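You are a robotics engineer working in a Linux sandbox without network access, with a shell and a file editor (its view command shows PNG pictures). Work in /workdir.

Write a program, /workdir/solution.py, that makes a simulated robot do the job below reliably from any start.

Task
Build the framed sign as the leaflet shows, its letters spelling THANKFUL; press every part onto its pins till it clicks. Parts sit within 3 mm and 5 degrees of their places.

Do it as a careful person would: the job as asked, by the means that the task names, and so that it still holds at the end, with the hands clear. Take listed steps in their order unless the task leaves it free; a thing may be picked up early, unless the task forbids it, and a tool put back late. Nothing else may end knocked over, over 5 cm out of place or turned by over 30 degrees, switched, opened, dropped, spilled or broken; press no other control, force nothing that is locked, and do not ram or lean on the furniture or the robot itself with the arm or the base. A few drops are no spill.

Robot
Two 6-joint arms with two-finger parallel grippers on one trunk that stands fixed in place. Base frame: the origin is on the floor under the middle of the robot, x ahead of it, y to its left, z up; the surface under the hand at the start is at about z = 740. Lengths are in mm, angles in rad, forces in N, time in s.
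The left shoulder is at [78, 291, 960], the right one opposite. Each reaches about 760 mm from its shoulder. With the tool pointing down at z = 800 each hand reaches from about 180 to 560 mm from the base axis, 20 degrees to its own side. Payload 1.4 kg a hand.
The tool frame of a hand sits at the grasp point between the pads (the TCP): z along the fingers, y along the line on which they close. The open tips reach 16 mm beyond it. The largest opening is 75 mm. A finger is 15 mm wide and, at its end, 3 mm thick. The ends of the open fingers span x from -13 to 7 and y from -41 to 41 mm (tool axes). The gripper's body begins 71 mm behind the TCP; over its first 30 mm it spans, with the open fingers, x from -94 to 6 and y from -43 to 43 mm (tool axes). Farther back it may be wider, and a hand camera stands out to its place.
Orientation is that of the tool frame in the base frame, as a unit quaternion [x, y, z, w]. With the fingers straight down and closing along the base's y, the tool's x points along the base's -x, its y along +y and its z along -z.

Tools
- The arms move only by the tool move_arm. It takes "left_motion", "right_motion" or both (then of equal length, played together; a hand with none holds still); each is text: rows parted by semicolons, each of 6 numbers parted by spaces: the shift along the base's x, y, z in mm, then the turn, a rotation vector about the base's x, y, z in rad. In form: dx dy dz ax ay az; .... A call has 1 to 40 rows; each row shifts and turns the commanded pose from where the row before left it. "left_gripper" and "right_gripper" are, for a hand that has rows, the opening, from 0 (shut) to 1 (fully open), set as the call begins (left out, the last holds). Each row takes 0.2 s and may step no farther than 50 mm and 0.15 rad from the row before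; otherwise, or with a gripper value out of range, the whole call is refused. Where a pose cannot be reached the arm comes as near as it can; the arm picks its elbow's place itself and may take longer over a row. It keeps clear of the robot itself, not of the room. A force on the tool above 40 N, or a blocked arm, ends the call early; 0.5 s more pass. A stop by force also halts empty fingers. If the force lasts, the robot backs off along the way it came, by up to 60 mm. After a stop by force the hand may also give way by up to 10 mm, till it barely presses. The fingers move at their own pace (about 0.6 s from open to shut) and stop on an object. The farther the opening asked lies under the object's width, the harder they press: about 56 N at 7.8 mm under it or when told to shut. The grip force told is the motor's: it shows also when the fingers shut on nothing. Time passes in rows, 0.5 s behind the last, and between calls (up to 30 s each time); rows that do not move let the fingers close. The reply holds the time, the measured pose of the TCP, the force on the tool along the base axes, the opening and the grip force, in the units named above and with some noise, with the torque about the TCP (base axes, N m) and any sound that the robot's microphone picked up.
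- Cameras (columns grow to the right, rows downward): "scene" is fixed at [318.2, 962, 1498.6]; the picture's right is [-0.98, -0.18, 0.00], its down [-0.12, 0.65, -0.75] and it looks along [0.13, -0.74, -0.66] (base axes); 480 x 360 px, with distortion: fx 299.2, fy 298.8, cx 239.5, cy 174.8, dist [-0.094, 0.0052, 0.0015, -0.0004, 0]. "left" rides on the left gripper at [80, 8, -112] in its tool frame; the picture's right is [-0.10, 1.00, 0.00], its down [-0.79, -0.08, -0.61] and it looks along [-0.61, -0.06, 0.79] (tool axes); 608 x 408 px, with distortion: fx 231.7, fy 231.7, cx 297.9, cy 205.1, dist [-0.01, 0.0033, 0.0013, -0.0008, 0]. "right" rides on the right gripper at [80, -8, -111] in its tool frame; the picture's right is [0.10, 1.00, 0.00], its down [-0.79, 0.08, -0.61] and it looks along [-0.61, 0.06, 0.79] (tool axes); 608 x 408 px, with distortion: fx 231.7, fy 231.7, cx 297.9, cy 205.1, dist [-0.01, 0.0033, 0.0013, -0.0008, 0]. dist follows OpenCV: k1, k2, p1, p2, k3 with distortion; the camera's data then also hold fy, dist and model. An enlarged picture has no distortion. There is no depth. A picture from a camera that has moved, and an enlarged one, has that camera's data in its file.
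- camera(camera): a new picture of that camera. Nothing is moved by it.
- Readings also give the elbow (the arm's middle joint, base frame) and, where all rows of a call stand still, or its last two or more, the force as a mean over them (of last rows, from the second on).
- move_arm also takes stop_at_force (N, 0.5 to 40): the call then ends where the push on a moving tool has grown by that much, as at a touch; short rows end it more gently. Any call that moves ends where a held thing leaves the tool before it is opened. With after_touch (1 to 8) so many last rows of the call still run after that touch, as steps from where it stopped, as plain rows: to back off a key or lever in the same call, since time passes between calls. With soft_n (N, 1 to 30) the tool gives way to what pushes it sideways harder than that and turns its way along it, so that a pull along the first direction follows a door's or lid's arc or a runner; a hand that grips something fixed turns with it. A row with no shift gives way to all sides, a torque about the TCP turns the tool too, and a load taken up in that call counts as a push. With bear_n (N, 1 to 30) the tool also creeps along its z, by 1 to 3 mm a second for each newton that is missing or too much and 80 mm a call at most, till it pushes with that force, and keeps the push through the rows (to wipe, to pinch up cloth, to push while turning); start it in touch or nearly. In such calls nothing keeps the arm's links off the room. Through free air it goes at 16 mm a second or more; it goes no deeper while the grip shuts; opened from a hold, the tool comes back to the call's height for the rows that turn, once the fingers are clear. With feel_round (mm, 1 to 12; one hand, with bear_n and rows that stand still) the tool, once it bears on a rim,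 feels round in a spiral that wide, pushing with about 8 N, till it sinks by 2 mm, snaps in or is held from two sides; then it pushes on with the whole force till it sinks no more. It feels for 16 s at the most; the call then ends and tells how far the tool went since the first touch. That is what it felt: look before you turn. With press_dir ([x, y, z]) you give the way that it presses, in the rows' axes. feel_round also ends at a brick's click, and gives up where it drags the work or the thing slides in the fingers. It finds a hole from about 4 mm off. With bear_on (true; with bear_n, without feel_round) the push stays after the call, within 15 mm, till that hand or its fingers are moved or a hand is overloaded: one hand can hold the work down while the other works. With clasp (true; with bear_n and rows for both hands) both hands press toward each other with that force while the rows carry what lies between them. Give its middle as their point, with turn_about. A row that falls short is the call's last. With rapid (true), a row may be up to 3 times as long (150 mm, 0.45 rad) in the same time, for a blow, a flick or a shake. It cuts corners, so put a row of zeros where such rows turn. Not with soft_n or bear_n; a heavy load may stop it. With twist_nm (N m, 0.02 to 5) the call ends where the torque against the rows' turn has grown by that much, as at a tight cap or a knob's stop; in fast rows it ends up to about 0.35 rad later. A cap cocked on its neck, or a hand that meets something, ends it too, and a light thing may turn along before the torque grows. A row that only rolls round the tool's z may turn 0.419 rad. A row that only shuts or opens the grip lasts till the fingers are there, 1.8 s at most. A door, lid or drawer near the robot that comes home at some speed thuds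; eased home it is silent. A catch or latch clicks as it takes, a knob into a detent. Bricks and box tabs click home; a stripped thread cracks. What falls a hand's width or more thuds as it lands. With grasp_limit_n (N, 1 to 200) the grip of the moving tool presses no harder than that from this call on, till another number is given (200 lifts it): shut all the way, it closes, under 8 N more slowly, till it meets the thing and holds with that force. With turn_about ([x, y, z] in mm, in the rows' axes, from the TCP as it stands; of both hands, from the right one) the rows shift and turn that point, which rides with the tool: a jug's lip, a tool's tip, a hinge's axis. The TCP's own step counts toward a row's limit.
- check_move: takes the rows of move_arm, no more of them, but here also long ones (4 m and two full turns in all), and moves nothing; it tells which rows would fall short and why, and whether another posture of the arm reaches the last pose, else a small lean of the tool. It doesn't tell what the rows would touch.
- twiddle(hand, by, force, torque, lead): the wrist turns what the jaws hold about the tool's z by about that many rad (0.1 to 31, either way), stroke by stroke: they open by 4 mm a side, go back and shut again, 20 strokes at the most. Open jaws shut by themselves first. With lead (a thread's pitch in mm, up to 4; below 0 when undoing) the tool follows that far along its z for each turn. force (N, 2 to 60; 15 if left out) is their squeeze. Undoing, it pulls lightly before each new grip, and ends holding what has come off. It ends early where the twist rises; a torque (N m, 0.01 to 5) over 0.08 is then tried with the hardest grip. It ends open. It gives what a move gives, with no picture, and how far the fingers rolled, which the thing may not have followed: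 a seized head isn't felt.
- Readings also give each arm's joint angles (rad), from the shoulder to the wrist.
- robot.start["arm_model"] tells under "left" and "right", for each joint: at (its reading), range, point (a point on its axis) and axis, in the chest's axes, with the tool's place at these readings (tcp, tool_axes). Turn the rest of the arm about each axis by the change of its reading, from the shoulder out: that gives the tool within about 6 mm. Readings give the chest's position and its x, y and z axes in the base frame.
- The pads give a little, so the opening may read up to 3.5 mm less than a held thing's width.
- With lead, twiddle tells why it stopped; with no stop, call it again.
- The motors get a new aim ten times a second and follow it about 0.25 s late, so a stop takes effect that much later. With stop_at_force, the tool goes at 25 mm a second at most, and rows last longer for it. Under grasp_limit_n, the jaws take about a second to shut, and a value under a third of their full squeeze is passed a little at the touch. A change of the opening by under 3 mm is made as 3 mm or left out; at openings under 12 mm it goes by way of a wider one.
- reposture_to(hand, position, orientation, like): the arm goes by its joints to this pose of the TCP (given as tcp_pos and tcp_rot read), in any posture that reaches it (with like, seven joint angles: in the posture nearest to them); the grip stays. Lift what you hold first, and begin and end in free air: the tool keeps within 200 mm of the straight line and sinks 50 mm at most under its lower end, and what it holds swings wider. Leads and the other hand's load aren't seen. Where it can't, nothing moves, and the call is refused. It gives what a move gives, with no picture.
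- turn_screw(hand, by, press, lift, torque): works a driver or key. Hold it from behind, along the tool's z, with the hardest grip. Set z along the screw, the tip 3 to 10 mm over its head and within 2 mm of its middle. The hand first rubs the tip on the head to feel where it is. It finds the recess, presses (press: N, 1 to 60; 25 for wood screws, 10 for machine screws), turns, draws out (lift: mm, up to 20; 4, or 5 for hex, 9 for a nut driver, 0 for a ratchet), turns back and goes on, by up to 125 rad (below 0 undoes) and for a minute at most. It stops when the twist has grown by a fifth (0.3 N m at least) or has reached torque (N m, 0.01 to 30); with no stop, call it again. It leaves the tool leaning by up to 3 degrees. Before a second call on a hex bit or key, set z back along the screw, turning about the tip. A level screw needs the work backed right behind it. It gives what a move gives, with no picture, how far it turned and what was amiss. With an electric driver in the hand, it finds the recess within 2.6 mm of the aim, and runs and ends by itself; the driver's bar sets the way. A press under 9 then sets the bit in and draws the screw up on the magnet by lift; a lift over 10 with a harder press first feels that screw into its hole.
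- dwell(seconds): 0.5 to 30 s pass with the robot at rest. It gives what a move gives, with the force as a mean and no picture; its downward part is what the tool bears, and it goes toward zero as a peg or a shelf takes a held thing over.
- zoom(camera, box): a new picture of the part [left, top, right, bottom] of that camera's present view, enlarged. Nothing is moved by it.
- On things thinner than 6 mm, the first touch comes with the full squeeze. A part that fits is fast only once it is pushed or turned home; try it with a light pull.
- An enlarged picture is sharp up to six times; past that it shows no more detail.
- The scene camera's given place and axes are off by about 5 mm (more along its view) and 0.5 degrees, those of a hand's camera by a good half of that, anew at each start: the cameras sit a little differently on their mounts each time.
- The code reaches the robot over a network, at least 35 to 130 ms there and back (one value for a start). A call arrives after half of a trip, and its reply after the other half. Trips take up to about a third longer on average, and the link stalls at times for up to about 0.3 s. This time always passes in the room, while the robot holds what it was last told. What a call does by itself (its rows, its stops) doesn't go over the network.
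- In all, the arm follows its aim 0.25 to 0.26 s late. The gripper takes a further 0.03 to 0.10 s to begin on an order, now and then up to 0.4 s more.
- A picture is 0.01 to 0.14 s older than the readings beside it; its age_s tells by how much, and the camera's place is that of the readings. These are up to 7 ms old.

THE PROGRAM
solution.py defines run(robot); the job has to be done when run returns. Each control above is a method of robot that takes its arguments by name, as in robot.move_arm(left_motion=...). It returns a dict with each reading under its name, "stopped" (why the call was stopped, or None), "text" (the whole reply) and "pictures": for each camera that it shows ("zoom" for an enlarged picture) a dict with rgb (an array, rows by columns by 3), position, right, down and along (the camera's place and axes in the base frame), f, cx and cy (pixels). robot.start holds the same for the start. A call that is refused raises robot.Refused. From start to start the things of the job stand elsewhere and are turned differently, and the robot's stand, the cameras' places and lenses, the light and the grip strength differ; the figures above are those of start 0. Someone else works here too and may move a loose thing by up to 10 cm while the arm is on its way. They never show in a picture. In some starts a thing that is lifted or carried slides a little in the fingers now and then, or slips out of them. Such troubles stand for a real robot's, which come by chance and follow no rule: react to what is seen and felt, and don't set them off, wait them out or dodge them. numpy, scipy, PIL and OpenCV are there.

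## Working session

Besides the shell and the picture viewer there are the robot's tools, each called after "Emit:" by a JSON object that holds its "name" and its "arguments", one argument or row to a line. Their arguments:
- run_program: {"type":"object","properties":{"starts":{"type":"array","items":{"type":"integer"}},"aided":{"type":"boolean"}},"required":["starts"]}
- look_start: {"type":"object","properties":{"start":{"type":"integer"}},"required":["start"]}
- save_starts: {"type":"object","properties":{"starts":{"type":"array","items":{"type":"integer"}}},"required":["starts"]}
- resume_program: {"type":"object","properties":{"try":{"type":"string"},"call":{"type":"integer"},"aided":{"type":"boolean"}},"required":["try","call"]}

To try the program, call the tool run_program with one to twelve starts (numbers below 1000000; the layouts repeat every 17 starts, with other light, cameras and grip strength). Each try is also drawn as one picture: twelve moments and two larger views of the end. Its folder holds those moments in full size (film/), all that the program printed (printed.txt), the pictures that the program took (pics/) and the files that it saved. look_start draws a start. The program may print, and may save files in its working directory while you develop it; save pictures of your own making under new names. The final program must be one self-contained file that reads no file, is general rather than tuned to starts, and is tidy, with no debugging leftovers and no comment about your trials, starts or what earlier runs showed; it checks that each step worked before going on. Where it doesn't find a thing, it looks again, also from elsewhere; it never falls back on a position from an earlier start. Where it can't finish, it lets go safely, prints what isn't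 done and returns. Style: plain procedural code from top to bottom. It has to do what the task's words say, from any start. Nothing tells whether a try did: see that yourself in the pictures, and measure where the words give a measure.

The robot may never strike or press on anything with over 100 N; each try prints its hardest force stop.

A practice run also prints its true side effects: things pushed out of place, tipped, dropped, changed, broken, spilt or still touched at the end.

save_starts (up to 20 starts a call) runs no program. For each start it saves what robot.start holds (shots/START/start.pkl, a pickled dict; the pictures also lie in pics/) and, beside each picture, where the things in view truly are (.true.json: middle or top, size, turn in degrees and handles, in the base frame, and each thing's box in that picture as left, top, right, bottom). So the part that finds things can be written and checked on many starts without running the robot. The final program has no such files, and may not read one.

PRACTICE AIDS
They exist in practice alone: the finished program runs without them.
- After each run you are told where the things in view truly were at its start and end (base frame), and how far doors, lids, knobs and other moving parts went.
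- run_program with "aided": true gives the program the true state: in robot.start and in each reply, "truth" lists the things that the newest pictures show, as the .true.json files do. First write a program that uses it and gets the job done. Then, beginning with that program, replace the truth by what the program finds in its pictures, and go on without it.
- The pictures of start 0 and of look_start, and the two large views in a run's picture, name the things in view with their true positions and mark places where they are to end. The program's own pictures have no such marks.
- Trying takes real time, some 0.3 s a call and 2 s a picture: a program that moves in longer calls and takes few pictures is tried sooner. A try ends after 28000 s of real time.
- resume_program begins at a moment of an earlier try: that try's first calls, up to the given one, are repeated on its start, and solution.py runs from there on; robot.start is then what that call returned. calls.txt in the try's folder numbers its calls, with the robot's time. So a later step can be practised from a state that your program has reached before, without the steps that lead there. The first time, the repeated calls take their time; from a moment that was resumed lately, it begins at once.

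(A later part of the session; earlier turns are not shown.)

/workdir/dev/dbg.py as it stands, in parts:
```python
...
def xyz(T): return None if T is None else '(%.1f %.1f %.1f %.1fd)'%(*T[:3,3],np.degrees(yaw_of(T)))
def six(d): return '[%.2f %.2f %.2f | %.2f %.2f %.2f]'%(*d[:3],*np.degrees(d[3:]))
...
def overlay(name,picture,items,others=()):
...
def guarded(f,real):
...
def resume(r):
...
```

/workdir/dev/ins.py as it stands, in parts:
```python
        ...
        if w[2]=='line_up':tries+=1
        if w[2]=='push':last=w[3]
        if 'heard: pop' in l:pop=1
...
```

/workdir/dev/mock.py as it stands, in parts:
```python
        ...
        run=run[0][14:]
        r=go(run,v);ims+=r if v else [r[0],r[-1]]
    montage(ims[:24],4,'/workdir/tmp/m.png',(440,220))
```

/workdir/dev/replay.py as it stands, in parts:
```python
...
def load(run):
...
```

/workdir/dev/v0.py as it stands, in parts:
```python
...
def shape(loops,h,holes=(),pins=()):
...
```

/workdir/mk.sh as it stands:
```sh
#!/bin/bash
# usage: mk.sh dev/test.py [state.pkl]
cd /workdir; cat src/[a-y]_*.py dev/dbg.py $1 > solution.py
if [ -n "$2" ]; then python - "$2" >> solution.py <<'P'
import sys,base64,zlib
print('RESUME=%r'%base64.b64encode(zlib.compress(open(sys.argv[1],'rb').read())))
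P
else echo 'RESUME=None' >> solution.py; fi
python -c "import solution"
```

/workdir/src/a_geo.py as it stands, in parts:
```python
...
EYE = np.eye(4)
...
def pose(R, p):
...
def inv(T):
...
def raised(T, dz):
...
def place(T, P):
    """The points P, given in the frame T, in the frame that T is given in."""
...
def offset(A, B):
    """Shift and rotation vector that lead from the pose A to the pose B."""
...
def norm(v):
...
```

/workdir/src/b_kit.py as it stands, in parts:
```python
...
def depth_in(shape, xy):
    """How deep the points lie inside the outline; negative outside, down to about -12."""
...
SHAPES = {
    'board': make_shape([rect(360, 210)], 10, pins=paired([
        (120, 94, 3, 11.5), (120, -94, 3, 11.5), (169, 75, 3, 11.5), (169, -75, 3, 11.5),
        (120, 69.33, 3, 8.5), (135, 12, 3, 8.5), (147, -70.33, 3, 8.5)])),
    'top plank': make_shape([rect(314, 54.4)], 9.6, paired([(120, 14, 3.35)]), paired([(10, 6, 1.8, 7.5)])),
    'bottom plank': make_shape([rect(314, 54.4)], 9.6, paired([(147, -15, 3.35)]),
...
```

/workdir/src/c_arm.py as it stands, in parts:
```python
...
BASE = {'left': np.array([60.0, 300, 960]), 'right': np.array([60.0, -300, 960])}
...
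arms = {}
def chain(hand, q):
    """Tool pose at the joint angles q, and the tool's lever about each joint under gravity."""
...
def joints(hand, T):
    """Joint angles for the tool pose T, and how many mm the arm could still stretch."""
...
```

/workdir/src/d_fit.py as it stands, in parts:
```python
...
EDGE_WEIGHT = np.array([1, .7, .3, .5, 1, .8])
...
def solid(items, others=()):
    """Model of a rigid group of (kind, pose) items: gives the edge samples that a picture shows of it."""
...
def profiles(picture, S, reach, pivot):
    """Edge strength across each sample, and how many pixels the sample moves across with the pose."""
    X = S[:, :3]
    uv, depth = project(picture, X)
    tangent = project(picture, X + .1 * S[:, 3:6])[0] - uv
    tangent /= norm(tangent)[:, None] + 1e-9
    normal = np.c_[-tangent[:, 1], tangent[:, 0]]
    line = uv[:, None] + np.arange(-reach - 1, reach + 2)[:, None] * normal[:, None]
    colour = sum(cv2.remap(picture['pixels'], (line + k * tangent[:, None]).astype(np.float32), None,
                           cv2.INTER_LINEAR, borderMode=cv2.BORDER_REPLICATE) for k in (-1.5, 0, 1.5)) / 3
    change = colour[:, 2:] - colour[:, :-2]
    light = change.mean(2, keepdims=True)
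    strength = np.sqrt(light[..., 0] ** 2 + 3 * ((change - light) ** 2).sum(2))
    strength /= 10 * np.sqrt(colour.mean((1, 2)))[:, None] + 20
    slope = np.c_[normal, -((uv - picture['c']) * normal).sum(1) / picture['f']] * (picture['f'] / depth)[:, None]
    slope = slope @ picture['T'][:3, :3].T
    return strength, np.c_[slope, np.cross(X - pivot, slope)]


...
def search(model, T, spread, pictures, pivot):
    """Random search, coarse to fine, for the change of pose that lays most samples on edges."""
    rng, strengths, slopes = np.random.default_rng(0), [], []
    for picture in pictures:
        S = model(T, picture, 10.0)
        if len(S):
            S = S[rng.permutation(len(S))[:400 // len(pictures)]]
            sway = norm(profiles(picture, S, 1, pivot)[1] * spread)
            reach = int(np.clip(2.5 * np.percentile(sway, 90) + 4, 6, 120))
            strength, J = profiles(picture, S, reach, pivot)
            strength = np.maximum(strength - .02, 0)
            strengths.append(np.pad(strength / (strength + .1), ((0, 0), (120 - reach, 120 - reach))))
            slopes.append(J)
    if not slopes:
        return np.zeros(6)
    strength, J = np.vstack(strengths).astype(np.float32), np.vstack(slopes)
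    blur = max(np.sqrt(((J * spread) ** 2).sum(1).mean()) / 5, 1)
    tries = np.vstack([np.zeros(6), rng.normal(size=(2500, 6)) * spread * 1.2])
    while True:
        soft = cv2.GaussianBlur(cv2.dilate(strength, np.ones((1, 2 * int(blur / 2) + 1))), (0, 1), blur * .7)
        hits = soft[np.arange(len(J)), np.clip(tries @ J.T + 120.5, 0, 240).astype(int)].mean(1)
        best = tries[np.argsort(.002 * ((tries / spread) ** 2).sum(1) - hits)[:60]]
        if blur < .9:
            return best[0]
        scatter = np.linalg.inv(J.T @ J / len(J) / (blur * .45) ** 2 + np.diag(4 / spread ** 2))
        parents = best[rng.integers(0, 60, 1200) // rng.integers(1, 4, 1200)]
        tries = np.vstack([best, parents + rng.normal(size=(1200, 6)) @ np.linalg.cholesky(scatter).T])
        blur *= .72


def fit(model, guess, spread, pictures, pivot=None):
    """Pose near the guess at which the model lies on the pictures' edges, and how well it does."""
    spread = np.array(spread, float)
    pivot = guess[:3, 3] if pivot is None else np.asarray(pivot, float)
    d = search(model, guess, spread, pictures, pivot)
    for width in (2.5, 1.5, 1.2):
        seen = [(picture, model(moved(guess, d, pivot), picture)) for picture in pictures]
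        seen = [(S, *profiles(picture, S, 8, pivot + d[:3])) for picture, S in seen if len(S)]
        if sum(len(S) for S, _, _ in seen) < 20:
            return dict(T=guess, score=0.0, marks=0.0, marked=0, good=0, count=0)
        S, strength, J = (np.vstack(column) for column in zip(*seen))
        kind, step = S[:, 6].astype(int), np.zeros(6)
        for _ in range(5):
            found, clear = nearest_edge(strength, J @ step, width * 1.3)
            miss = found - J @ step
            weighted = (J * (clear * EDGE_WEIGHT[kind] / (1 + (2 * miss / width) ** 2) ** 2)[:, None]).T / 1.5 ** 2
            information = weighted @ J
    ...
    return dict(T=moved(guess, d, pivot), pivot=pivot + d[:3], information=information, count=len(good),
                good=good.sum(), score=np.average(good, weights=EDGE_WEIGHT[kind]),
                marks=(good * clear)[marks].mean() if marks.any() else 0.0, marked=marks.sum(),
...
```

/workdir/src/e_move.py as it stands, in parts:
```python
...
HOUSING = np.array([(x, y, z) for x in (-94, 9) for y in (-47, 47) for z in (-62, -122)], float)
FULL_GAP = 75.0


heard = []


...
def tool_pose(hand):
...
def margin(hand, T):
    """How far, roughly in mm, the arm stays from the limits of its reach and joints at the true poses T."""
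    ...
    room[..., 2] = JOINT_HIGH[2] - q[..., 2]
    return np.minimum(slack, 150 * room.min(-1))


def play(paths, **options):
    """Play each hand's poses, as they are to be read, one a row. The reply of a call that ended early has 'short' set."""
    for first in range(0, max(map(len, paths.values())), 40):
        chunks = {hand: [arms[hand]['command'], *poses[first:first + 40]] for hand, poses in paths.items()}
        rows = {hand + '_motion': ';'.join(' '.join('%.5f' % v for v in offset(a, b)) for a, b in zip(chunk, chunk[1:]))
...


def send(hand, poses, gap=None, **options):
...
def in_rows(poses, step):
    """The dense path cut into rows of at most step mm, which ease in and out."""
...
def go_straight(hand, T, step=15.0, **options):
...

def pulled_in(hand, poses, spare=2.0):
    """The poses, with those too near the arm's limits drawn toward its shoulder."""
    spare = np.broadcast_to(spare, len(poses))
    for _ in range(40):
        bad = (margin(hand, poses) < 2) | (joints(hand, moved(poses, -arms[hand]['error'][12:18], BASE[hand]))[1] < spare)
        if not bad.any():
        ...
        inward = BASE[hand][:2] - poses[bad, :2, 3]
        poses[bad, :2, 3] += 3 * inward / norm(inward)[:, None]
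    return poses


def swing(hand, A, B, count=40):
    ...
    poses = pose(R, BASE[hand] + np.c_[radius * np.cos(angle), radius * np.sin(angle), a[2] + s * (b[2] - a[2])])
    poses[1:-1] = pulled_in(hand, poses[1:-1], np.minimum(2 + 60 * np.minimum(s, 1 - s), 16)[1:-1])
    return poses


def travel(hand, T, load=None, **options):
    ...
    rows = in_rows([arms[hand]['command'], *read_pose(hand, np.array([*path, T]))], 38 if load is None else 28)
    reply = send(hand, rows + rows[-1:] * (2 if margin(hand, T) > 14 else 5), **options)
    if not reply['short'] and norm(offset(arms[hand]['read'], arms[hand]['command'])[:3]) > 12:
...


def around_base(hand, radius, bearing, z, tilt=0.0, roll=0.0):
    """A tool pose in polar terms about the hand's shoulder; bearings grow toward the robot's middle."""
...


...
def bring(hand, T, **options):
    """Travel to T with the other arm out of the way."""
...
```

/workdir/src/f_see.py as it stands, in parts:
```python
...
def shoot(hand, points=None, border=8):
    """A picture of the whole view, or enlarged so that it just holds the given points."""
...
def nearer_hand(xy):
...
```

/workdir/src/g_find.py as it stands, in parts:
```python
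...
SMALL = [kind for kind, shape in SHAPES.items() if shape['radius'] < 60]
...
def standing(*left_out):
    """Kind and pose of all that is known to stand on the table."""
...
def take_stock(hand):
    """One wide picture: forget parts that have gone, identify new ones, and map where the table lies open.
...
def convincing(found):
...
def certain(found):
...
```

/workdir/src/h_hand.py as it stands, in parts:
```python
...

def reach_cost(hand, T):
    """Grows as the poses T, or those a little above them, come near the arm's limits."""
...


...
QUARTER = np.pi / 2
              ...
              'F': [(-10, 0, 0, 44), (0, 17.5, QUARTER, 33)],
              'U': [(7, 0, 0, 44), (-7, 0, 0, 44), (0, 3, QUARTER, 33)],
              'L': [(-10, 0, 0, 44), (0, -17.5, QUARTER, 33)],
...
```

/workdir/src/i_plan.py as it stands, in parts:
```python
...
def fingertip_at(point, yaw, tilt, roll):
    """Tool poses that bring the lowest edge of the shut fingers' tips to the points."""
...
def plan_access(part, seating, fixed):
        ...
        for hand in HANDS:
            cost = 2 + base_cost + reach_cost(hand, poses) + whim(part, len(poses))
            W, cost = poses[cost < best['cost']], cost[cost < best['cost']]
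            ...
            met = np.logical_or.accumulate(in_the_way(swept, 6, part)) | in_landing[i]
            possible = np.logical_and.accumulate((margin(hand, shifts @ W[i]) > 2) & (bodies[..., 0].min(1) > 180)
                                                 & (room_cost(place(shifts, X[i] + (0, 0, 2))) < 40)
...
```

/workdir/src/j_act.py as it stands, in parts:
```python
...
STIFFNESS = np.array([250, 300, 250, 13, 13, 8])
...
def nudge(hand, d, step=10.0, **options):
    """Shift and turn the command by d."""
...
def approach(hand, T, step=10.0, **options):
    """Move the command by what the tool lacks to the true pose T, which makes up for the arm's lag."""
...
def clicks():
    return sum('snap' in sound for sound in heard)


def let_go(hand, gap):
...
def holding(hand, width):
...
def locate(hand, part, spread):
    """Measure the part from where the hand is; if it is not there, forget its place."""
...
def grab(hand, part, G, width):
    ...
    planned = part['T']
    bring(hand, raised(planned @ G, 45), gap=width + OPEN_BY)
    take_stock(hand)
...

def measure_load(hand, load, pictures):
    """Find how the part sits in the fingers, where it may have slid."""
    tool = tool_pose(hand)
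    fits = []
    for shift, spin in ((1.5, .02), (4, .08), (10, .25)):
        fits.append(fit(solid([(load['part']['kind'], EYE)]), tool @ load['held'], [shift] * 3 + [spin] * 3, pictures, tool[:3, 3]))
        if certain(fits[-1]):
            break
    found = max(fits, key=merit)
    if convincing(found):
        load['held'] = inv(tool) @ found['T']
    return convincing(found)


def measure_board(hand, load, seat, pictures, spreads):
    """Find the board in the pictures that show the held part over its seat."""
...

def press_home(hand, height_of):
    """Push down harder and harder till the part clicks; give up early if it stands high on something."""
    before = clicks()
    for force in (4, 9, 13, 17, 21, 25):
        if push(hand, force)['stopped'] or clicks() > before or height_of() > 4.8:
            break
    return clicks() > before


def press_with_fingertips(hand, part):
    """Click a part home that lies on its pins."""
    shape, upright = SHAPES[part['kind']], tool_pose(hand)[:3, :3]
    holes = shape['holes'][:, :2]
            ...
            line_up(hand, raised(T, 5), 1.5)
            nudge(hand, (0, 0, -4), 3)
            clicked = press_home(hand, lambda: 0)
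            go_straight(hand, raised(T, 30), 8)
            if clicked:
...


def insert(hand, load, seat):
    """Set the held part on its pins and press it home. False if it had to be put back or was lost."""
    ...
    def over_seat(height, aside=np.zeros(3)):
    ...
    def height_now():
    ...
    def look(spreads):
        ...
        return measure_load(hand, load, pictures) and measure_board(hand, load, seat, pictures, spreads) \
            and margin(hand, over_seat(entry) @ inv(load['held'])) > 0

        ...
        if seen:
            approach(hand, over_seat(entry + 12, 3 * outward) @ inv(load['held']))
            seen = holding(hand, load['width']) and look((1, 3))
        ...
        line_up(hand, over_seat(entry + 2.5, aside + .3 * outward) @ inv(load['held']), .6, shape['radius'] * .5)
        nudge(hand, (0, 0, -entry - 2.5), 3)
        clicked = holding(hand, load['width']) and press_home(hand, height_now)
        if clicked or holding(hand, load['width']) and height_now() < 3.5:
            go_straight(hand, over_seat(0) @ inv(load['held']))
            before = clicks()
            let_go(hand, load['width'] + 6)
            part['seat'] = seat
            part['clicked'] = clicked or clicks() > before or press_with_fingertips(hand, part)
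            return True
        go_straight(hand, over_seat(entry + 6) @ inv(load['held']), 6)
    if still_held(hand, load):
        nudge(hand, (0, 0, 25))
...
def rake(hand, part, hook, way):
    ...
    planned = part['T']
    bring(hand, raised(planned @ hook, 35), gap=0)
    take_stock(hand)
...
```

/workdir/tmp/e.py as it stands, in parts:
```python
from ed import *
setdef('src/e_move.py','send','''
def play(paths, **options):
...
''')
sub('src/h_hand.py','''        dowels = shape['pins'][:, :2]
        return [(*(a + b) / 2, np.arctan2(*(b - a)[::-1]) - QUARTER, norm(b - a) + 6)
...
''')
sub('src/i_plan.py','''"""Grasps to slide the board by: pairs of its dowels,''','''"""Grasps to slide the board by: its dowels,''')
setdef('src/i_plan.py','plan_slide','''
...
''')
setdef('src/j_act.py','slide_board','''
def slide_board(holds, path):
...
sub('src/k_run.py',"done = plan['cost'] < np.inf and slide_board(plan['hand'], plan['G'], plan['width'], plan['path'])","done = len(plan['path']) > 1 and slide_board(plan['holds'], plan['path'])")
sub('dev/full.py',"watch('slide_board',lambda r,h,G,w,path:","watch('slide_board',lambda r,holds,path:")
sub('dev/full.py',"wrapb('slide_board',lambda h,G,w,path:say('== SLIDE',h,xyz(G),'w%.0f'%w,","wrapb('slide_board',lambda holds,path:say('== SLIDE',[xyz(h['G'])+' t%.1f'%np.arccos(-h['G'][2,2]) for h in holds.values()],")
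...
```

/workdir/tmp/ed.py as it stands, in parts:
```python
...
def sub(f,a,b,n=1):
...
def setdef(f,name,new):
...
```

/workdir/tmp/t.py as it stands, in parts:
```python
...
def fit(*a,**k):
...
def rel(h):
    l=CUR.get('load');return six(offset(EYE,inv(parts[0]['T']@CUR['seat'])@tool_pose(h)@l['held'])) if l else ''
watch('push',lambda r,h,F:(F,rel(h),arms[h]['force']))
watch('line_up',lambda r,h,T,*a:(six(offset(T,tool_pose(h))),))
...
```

```bash
cd /workdir/tmp && cat > p1.py <<'E'
from ed import *
# reach
sub('src/e_move.py',"FULL_GAP = 75.0\n\n\nheard","FULL_GAP = 75.0\n# Nearer than this to full stretch, the arm takes its own friction for a push and may snap its elbow through.\nLEAST_SLACK = 4.5\n\nheard")
sub('src/e_move.py',"return np.minimum(slack, 150 * room.min(-1))","return np.minimum(slack - LEAST_SLACK, 150 * room.min(-1))")
sub('src/e_move.py','''def play(paths''','''def short_of_stretch(hand, poses):
    """The poses to command, drawn in where they would straighten the elbow."""
    poses = np.array(poses)
    for _ in range(3):
        q, slack = joints(hand, poses)
        poses[:, :2, 3] -= np.maximum(LEAST_SLACK - slack, 0)[:, None] * np.c_[np.cos(q[:, 0]), np.sin(q[:, 0])]
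    return poses


def play(paths''')
sub('src/e_move.py',"[arms[hand]['command'], *poses[first:first + 40]] for hand, poses in paths.items()}","[arms[hand]['command'], *short_of_stretch(hand, poses[first:first + 40])]\n                  for hand, poses in paths.items()}")
sub('src/e_move.py',"(2 if margin(hand, T) > 14 else 5)","(2 if margin(hand, T) > 10 else 4)")
sub('src/e_move.py',"    spare = np.broadcast_to(spare, len(poses))\n","")
sub('src/e_move.py',"def pulled_in(hand, poses, spare=2.0):","def pulled_in(hand, poses, spare=LEAST_SLACK):")
sub('src/e_move.py',"bad = (margin(hand, poses) < 2) | ","bad = (margin(hand, poses) < 0) | ")
sub('src/e_move.py',"np.minimum(2 + 60 * np.minimum(s, 1 - s), 16)","np.minimum(6 + 60 * np.minimum(s, 1 - s), 16)")
sub('src/e_move.py',"poses[bad, :2, 3] += 3 * inward","poses[bad, :2, 3] += 2 * inward")
sub('src/e_move.py',"for _ in range(40):\n        bad","for _ in range(60):\n        bad")
sub('src/e_move.py',"def around_base(",'''def hover(hand, T, height):
    """A pose above T from which the camera's pictures can be trusted."""
    return pulled_in(hand, raised(T, height)[None], 13)[0]


def around_base(''')
setdef('src/h_hand.py','reach_cost','''
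def reach_cost(hand, T, least=4.0):
    """Grows as the poses T, or those a little above them, come near the arm's limits."""
    room = np.minimum(margin(hand, T), margin(hand, raised(T, 45)) + 4)
    return np.where(room > least, 12 / np.maximum(room, 1.5) + 4 * (room < 6), np.inf)
''')
sub('src/i_plan.py',"cost = 2 + base_cost + reach_cost(hand, poses)","cost = 2 + base_cost + reach_cost(hand, poses, 0)")
sub('src/i_plan.py',"(margin(hand, shifts @ W[i]) > 2)","(margin(hand, shifts @ W[i]) > 0)")
sub('src/j_act.py',"bring(hand, raised(planned @ G, 45), gap","bring(hand, hover(hand, planned @ G, 45), gap")
sub('src/j_act.py',"bring(hand, raised(planned @ hook, 35), gap=0)","bring(hand, hover(hand, planned @ hook, 35), gap=0)")
sub('src/j_act.py',"margin(hand, over_seat(entry) @ inv(load['held'])) > 0","margin(hand, over_seat(entry) @ inv(load['held'])) > -1")
sub('src/h_hand.py',"'U': [(7, 0, 0, 44), (-7, 0, 0, 44)","'U': [(8, 0, 0, 44), (-8, 0, 0, 44)")
# push
setdef('src/j_act.py','push','''
def push(hand, force, idle):
    """Lead the joints so far beyond where they are that the tool pushes straight down; idle is their lead in free air."""
    read = arms[hand]['read']
    q = joints(hand, read)[0]
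    nominal, lever = chain(hand, q)
    goal = chain(hand, q + idle - force * lever * .3 / STIFFNESS)[0] @ inv(nominal) @ read
    return send(hand, in_rows([arms[hand]['command'], goal], 3))
''')
setdef('src/j_act.py','press_home','''
def press_home(hand, drop, height_of):
    """Go down by drop, then push harder and harder till the part clicks; give up early if it stands high."""
    before = clicks()
    idle = joints(hand, arms[hand]['command'])[0] - joints(hand, arms[hand]['read'])[0]
    nudge(hand, (0, 0, -drop), 3)
    for force in (3, 8, 12, 16, 20, 24, 28):
        if push(hand, force, idle)['stopped'] or clicks() > before or height_of() > 4.8 or arms[hand]['force'][2] > 29:
            break
    push(hand, 0, idle)
    return clicks() > before
''')
sub('src/j_act.py',"""            nudge(hand, (0, 0, -4), 3)
            clicked = press_home(hand, lambda: 0)
""","""            clicked = press_home(hand, 5, lambda: 0)
""")
sub('src/j_act.py',"""        nudge(hand, (0, 0, -entry - 2.5), 3)
        clicked = holding(hand, load['width']) and press_home(hand, height_now)
        if clicked or holding(hand, load['width']) and height_now() < 3.5:
            go_straight(hand, over_seat(0) @ inv(load['held']))
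            before = clicks()
            let_go(hand, load['width'] + 6)
            part['seat'] = seat
            part['clicked'] = clicked or clicks() > before or press_with_fingertips(hand, part)
            return True
        go_straight(hand, over_seat(entry + 6) @ inv(load['held']), 6)
""","""        before = clicks()
        if not holding(hand, load['width']):
            break
        if press_home(hand, entry + 2.5, height_now) or holding(hand, load['width']) and height_now() < 3.5:
            let_go(hand, load['width'] + 6)
            part['seat'] = seat
            part['clicked'] = clicks() > before or press_with_fingertips(hand, part)
            return True
        go_straight(hand, over_seat(entry + 20) @ inv(load['held']), 6)
""")
sub('src/j_act.py',"return sum('snap' in sound for sound in heard)","return sum(sound.count('snap') - sound.count('pop') for sound in heard)")
sub('src/j_act.py',"approach(hand, over_seat(entry + 12, 3 * outward) @ inv(load['held']))","approach(hand, over_seat(entry + 10, aside + 1.5 * outward) @ inv(load['held']), 5)")
setdef('src/j_act.py','measure_load','''
def measure_load(hand, load, pictures):
    """Find how the part sits in the fingers, where it may have slid; flat sides stay flush with the pads."""
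    kind, fits = load['part']['kind'], []
    from_tool = [dict(picture, T=arms[hand]['mount']) for picture in pictures]
    for shift, spin in ((1.5, .02), (4, .08), (10, .25)):
        spread = [shift] * 3 + [spin] * 3 if kind in SMALL else [shift, .8, shift, .012, spin, .012]
        fits.append(fit(solid([(kind, EYE)]), load['held'], spread, from_tool, np.zeros(3)))
        if certain(fits[-1]):
            break
    found = max(fits, key=merit)
    if convincing(found):
        load['held'] = found['T']
    return convincing(found)
''')
sub('src/d_fit.py',"""    return strength, np.c_[slope, np.cross(X - pivot, slope)]
""","""    burnt = colour[:, reach - 1:reach + 4].min((1, 2)) > 246
    return strength, np.c_[slope, np.cross(X - pivot, slope)], burnt
""")
sub('src/d_fit.py',"Edge strength across each sample, and how many pixels the sample moves across with the pose.","Edge strength across each sample, how many pixels it moves across with the pose, and whether it lies in glare.")
sub('src/d_fit.py',"strength, J = profiles(picture, S, reach, pivot)","strength, J, _ = profiles(picture, S, reach, pivot)")
sub('src/d_fit.py',"""        if sum(len(S) for S, _, _ in seen) < 20:""","""        if sum(len(view[0]) for view in seen) < 20:""")
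sub('src/d_fit.py',"S, strength, J = (np.vstack(column) for column in zip(*seen))","S, strength, J, burnt = (np.concatenate(column) for column in zip(*seen))")
sub('src/d_fit.py',"weights=EDGE_WEIGHT[kind]),","weights=EDGE_WEIGHT[kind] * np.where(burnt, .2, 1)),")
sub('dev/full.py',"lambda r,h,F:(F,rel(h),arms[h]['force'])","lambda r,h,F,i:(F,rel(h),arms[h]['force'])")
sub('dev/ins.py',"if w[2]=='push':last=w[3]","if w[2]=='push' and w[3]!='0':last=w[3]")
E
python p1.py && cd .. && (cat dev/full.py; echo "LIMITS[:]=[1300,3000]") > tmp/t.py && ./mk.sh tmp/t.py && sed -i "s/ims+=r if v else \[r\[0\],r\[-1\]\]/ims+=r if v else [r[0],r[-1]]/" dev/mock.py && (python dev/mock.py 0 1 2 3 4 5 6 7 8 > tmp/k1.txt 2>&1 & python dev/mock.py 9 10 11 12 13 14 15 16 > tmp/k2.txt 2>&1; wait; cat tmp/k1.txt tmp/k2.txt | sed -E 's/, [A-Z][A-Z ]*//g' | cut -c1-260)
```

```text
023_start0/ck0122.pkl True 36s carries 7 rakes 5 fail []
     c:A, c:K, c:F, slide (333.0 -35.0 740.0 -90.0d), r:bottom plank 113 t0.6, r:word plank 112 t0.6, c:short rail, c:T, c:U, r:L 89 t1.1, c:L, r:left sprig 90 t1.1, r:left sprig 90 t0.8
019_start1/state.pkl True 43s carries 7 rakes 6 fail []
     c:long rail, c:short rail, c:N, c:K, c:U, slide (333.0 -35.0 740.0 -90.0d), r:bottom plank 150 t1.1, r:word plank 150 t0.6, c:short rail, r:T 90 t0.6, r:H 83 t0.8, r:F 90 t0.9, r:F 38 t0.6, c:F
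019_start2/state.pkl True 43s carries 4 rakes 5 fail []
     c:short rail, c:T, c:U, slide (343.0 -17.2 740.0 -80.7d), slide (333.0 -35.0 740.0 -90.0d), r:bottom plank 113 t0.8, r:word plank 150 t1.1, r:word plank 53 t0.3, r:A 38 t0.6, r:N 38 t0.6, c:heart
019_start3/state.pkl True 45s carries 9 rakes 7 fail []
     c:long rail, slide (333.0 -35.0 740.0 -90.0d), r:top plank 37 t0.8, c:long rail, r:bottom plank 150 t0.9, c:N, c:T, c:F, r:short rail 38 t0.3, c:short rail, r:word plank 150 t0.9, r:word plank 83 t0.6, r:short rail 97 t0.6, c:A, c:K, r:heart 90 t1.1, c:he
012_start4/state.pkl True 38s carries 5 rakes 2 fail []
     c:N, c:K, c:left sprig, slide (333.0 -35.0 740.0 -90.0d), r:word plank 150 t0.6, c:short rail, c:F, r:heart 53 t0.6
023_start5/ck0113.pkl True 31s carries 5 rakes 3 fail []
     c:F, c:left sprig, slide (333.0 -35.0 740.0 -90.0d), r:bottom plank 83 t0.6, r:word plank 150 t0.8, c:short rail, c:T, c:K, r:heart 53 t0.6
019_start6/state.pkl True 31s carries 5 rakes 4 fail []
     c:N, c:left sprig, slide (333.0 -35.0 740.0 -90.0d), r:top plank 53 t0.3, r:bottom plank 150 t1.0, r:word plank 150 t0.8, r:short rail 150 t1.1, c:A, c:L, c:F
023_start7/ck0116.pkl True 39s carries 7 rakes 5 fail []
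     c:short rail, c:left sprig, slide (333.0 -35.0 740.0 -90.0d), r:bottom plank 113 t0.6, r:word plank 143 t0.8, c:L, c:F, r:short rail 150 t0.9, c:N, r:short rail 53 t0.3, c:K, r:heart 90 t0.3, c:heart
023_start8/ck0106.pkl True 53s carries 8 rakes 3 fail []
     c:T, c:N, c:K, c:F, slide (333.0 -35.0 740.0 -90.0d), r:bottom plank 150 t0.9, r:word plank 150 t0.8, c:H, r:short rail 52 t0.3, c:A, c:left sprig, c:heart
023_start9/ck0100.pkl True 33s carries 4 rakes 5 fail []
     slide (333.0 -35.0 740.0 -90.0d), r:bottom plank 83 t0.6, r:word plank 150 t1.1, r:word plank 83 t0.3, c:H, c:K, r:short rail 53 t0.3, r:A 89 t0.6, c:F, c:left sprig
012_start10/state.pkl True 40s carries 8 rakes 6 fail [('bottom plank', 17)]
     c:short rail, c:left sprig, slide (333.0 -35.0 740.0 -90.0d), r:top plank 38 t0.3, r:bottom plank 150 t1.1, r:bottom plank 68 t0.8, r:word plank 150 t0.6, c:T, c:A, c:F, c:K, r:U 90 t0.9, r:U 68 t0.6, c:L, c:heart
019_start11/state.pkl True 49s carries 7 rakes 7 fail []
     c:long rail, c:short rail, c:N, c:left sprig, c:heart, slide (333.0 -35.0 740.0 -90.0d), r:top plank 52 t0.3, r:bottom plank 143 t1.0, r:word plank 150 t0.8, r:short rail 83 t0.8, r:A 83 t0.6, r:A 52 t0.6, r:K 90 t1.0, c:K, c:right sprig
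019_start12/state.pkl True 59s carries 6 rakes 4 fail []
     c:T, c:N, c:F, c:U, c:left sprig, slide (333.0 -35.0 740.0 -90.0d), r:bottom plank 150 t0.9, r:word plank 143 t0.6, c:A, r:short rail 143 t0.6, r:L 83 t0.8
020_start13/ck0206.pkl True 43s carries 6 rakes 6 fail []
     c:T, c:N, c:U, slide (333.0 -35.0 740.0 90.0d), r:top plank 38 t0.3, c:left sprig, r:bottom plank 150 t0.9, r:word plank 113 t0.6, r:short rail 53 t0.3, r:H 68 t0.6, c:K, c:F, r:heart 89 t0.3
023_start14/ck0140.pkl True 42s carries 6 rakes 8 fail []
     c:long rail, c:H, c:U, slide (333.0 -35.0 740.0 90.0d), r:bottom plank 83 t0.6, r:word plank 150 t0.8, r:short rail 68 t0.3, c:A, r:T 89 t0.8, r:T 90 t0.6, c:K, r:F 90 t0.6, r:L 90 t0.9, r:L 68 t0.6, c:left sprig
019_start15/state.pkl True 34s carries 4 rakes 5 fail []
     c:U, c:L, slide (333.0 -35.0 740.0 -90.0d), r:bottom plank 128 t0.8, r:word plank 150 t0.8, r:N 90 t0.6, r:H 38 t0.6, r:K 90 t1.1, c:K, c:left sprig
019_start16/state.pkl True 39s carries 6 rakes 7 fail []
     c:long rail, c:T, c:A, slide (333.0 -35.0 740.0 -90.0d), r:bottom plank 113 t0.6, r:word plank 149 t0.8, r:short rail 53 t0.3, r:H 83 t0.8, r:N 90 t0.6, r:N 53 t0.3, r:F 90 t1.1, c:F, c:left sprig, c:heart
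```

```bash
cd /workdir && cat > tmp/d.py <<'E'
import sys,glob,json;sys.path.insert(0,'dev')
from replay import *
np.set_printoptions(precision=0,suppress=True)
for s in range(17):
    run=[r for r in sorted(glob.glob('/workdir/runs/*_start%s/*.pkl'%s),key=lambda r:(-int(r.split('/')[-2][:3]),r)) if 'log' not in r and r.split('/')[-2][:3]>='012' and all(p['T'] is not None and p['seat'] is None for p in pickle.load(open(r,'rb'))['parts'])][0]
    P=pickle.load(open(run,'rb'))['parts'];out=[]
    for p in P:
        X=S.place(p['T'],S.SHAPES[p['kind']]['cloud'])[:,:2];b=min(S.BASE.values(),key=lambda b:S.norm(b[:2]-p['T'][:2,3]));d=S.norm(X-b[:2]);c=S.norm(p['T'][:2,3]-b[:2])
        if c>665:out.append('%s %s c%d near%d'%(p['kind'],S.xyz(p['T']),c,d.min()))
    print(s,'; '.join(out))
E
python tmp/d.py
```

```text
0 L (804.7 -349.2 740.0 -86.7d) c746 near722; left sprig (763.9 339.9 740.0 105.8d) c704 near687
1 bottom plank (745.9 490.7 740.0 76.9d) c711 near626; F (705.6 -505.0 740.0 155.7d) c677 near659
2 
3 bottom plank (737.7 394.0 740.0 86.8d) c684 near644; word plank (731.5 -69.5 740.0 -90.7d) c709 near646; heart (783.4 -363.8 740.0 114.4d) c726 near703
4 short rail (739.8 -313.9 740.0 30.7d) c679 near588
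5 word plank (688.0 -58.2 740.0 -95.5d) c672 near592
6 bottom plank (725.5 325.8 740.0 -67.1d) c666 near600; word plank (694.4 -60.7 740.0 -86.1d) c678 near623; short rail (738.4 -544.5 740.0 103.0d) c721 near660
7 short rail (744.7 -318.5 740.0 81.9d) c684 near669
8 bottom plank (742.6 350.7 740.0 71.5d) c684 near613; word plank (667.2 -1.4 740.0 -90.4d) c676 near596; heart (737.3 -358.9 740.0 66.1d) c679 near658
9 word plank (700.4 -74.7 740.0 -89.1d) c678 near619
10 bottom plank (771.2 298.9 740.0 -109.9d) c711 near647; U (731.9 -372.1 740.0 -120.6d) c675 near654; L (725.9 -441.5 740.0 -72.5d) c680 near653
11 bottom plank (717.8 488.1 740.0 -103.4d) c684 near597; word plank (698.6 58.8 740.0 -83.8d) c682 near601; K (773.3 -234.6 740.0 111.8d) c716 near690
12 bottom plank (722.7 460.4 740.0 -84.6d) c681 near647
13 
14 word plank (685.3 7.4 740.0 -90.6d) c690 near614; T (727.1 -388.0 740.0 118.7d) c672 near646; L (768.0 -300.3 740.0 4.2d) c708 near690
15 word plank (665.4 -11.6 740.0 -91.2d) c670 near590; K (765.8 -325.1 740.0 -89.1d) c706 near683
16 word plank (675.1 8.1 740.0 -92.5d) c680 near609; F (772.6 -322.9 740.0 -41.4d) c712 near686
```

```bash
cd /workdir && cat > tmp/t.py <<'E'
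def main(r):
    resume(r)
    for kind,pt in (('L',None),('left sprig',None),('short rail',None)):
        part=[p for p in parts if p['kind']==kind][0] if kind!='short rail' else max([p for p in parts if p['kind']==kind],key=lambda p:p['T'][0,3])
        hand=nearer_hand(part['T'][:2,3]);shape=SHAPES[kind]
        pull=np.r_[BASE[hand][:2]-part['T'][:2,3],0];pull/=norm(pull);u=pull[:2]@part['T'][:2,:2]
        g=np.argwhere(shape['depth'][::4,::4]>3.5)[:,::-1]+shape['low']-12
        c=np.abs((g-shape['centre'])@(-u[1],u[0]))*2-(g-shape['centre'])@u*.5-depth_in(shape,g)*2
        pt=g[c.argmin()]
        H=np.array([fingertip_at(place(part['T'],np.r_[pt,shape['h']]),np.arctan2(-pull[1],-pull[0]),t,ro) for t in (.55,.75,.9,1,1.06) for ro in (-QUARTER,QUARTER)])
        m=margin(hand,H);print(kind,pt,m)
        hook=inv(part['T'])@H[np.argmax(np.minimum(m,8))]
        bring(hand,hover(hand,part['T']@hook,35),gap=0);take_stock(hand);locate(hand,part,5);before=part['T'];print(xyz(before))
        start=part['T']@hook
        for h in (12,4,0):approach(hand,raised(start,h),8)
        print(six(offset(start,tool_pose(hand))),arms[hand]['force'])
        nudge(hand,(0,0,-18),6);print(six(offset(start,tool_pose(hand))),arms[hand]['force'])
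        nudge(hand,pull*70,8);print(six(offset(start,tool_pose(hand))),arms[hand]['force'])
        gone=offset(start,tool_pose(hand))[:3]*(1,1,0)
        nudge(hand,(0,0,60));part['T']=pose(np.eye(3),gone)@before;pic=shoot(hand);overlay('after',pic,standing());take_stock(hand)
        print('expected',xyz(pose(np.eye(3),gone)@before),'now',xyz(part['T']))
def run(r):guarded(main,r)
E
./mk.sh tmp/t.py runs/023_start0/ck0122.pkl
```

```text
(no output)
```

Emit:
{"name": "resume_program", "arguments": {
  "try": "023_start0",
  "call": 122
}}

```text
start 0: the program ran to its end; ended at 163 s after 26 calls; force stops 0; side effects: none; picture: runs/024_start0/film.png
truly, at the start (base frame, mm): sign board middle [358.0, 26.0, 751.0], turned -1.0 degrees; two-pin plank middle [548.0, 325.0, 749.0], turned -97.0 degrees; four-pin plank middle [648.0, 372.0, 749.0], turned -93.0 degrees; word plank middle [640.0, -32.0, 753.0], turned -108.0 degrees; long frame rail middle [437.0, 464.0, 753.0], turned -86.0 degrees; long frame rail middle [309.0, 489.0, 753.0], turned 104.0 degrees; short frame rail middle [549.0, -345.0, 753.0], turned 0.0 degrees; short frame rail middle [717.0, -265.0, 753.0], turned -80.0 degrees; t-shaped letter middle [600.0, -600.0, 745.0], turned -89.0 degrees; h-shaped letter middle [380.0, -345.0, 745.0], turned 124.0 degrees; a-shaped letter middle [439.0, -165.0, 745.0], turned -146.0 degrees; n-shaped letter middle [211.0, -279.0, 745.0], turned 139.0 degrees; k-shaped letter middle [281.0, -133.0, 745.0], turned -164.0 degrees; f-shaped letter middle [323.0, -211.0, 745.0], turned 89.0 degrees; u-shaped letter middle [668.0, -470.0, 745.0], turned -36.0 degrees; l-shaped letter middle [805.0, -347.0, 745.0], turned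 -86.0 degrees
truly, at the end (base frame, mm): sign board middle [358.0, 26.0, 751.0], turned -1.0 degrees; two-pin plank middle [548.0, 325.0, 749.0], turned -97.0 degrees; four-pin plank middle [647.0, 372.0, 749.0], turned -93.0 degrees; word plank middle [640.0, -32.0, 753.0], turned -108.0 degrees; long frame rail middle [437.0, 464.0, 753.0], turned -86.0 degrees; long frame rail middle [309.0, 489.0, 753.0], turned 104.0 degrees; short frame rail middle [531.0, -346.0, 753.0], turned 6.0 degrees; short frame rail middle [717.0, -265.0, 753.0], turned -80.0 degrees; t-shaped letter middle [600.0, -600.0, 745.0], turned -89.0 degrees; h-shaped letter middle [380.0, -345.0, 745.0], turned 124.0 degrees; a-shaped letter middle [439.0, -165.0, 745.0], turned -146.0 degrees; n-shaped letter middle [211.0, -279.0, 745.0], turned 139.0 degrees; k-shaped letter middle [281.0, -133.0, 745.0], turned -164.0 degrees; f-shaped letter middle [323.0, -211.0, 745.0], turned 89.0 degrees; u-shaped letter middle [668.0, -470.0, 745.0], turned -36.0 degrees; l-shaped letter middle [735.0, -323.0, 745.0], turned -80.0 degrees
L [ -7.5 -18. ] [-64.93 -65.47 -24.18 -24.74   0.3   -0.27  12.94  12.36  18.93  18.35]
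(734.0 -324.8 737.2 -79.8d)
[-0.12 0.45 0.03 | -0.17 0.08 0.22] [-0.5  0.   0.8]
[7.56 0.30 -3.21 | -0.35 -3.29 0.48] [-1.  -0.7  4.4]
[-65.65 5.00 -11.72 | -0.20 -1.91 -0.05] [ 2.8  0.  -0.2]
expected (668.4 -319.8 737.2 -79.8d) now None
left sprig [-0.7  2. ] [-48.4  -47.05  -7.63  -6.2   16.85  18.3   29.46  30.92  35.41  36.87]
(763.1 338.5 737.8 105.7d)
[-0.00 -0.69 -0.17 | 0.26 0.01 -0.04] [-3.3 -0.1  1.5]
[8.46 0.13 -3.27 | 0.31 -3.04 0.09] [-3.3  0.3  4.8]
[-63.16 -3.12 -11.68 | 0.49 -2.22 -0.06] [ 4.   0.9 -0.2]
expected (700.0 335.4 737.8 105.7d) now None
26 t162 n.py", line 1990, in main
    part=[p for p in parts if p['kind']==kind][0] if kind!='short rail' else max([p for p in parts if p['kind']==kind],key=lambda p:p['T'][0,3])
                                                                             ~~~^^^^^^^^^^^^^^^^^^^^^^^^^^^^^^^^^^^^^^^^^^^^^^^^^^^^^^^^^^^^^^^^
  File "solution.py", line 1990, in <lambda>
    part=[p for p in parts if p['kind']==kind][0] if kind!='short rail' else max([p for p in parts if p['kind']==kind],key=lambda p:p['T'][0,3])
                                                                                                                                    ~~~~~~^^^^^
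TypeError: 'NoneType' object is not subscriptable

real 159 s
```

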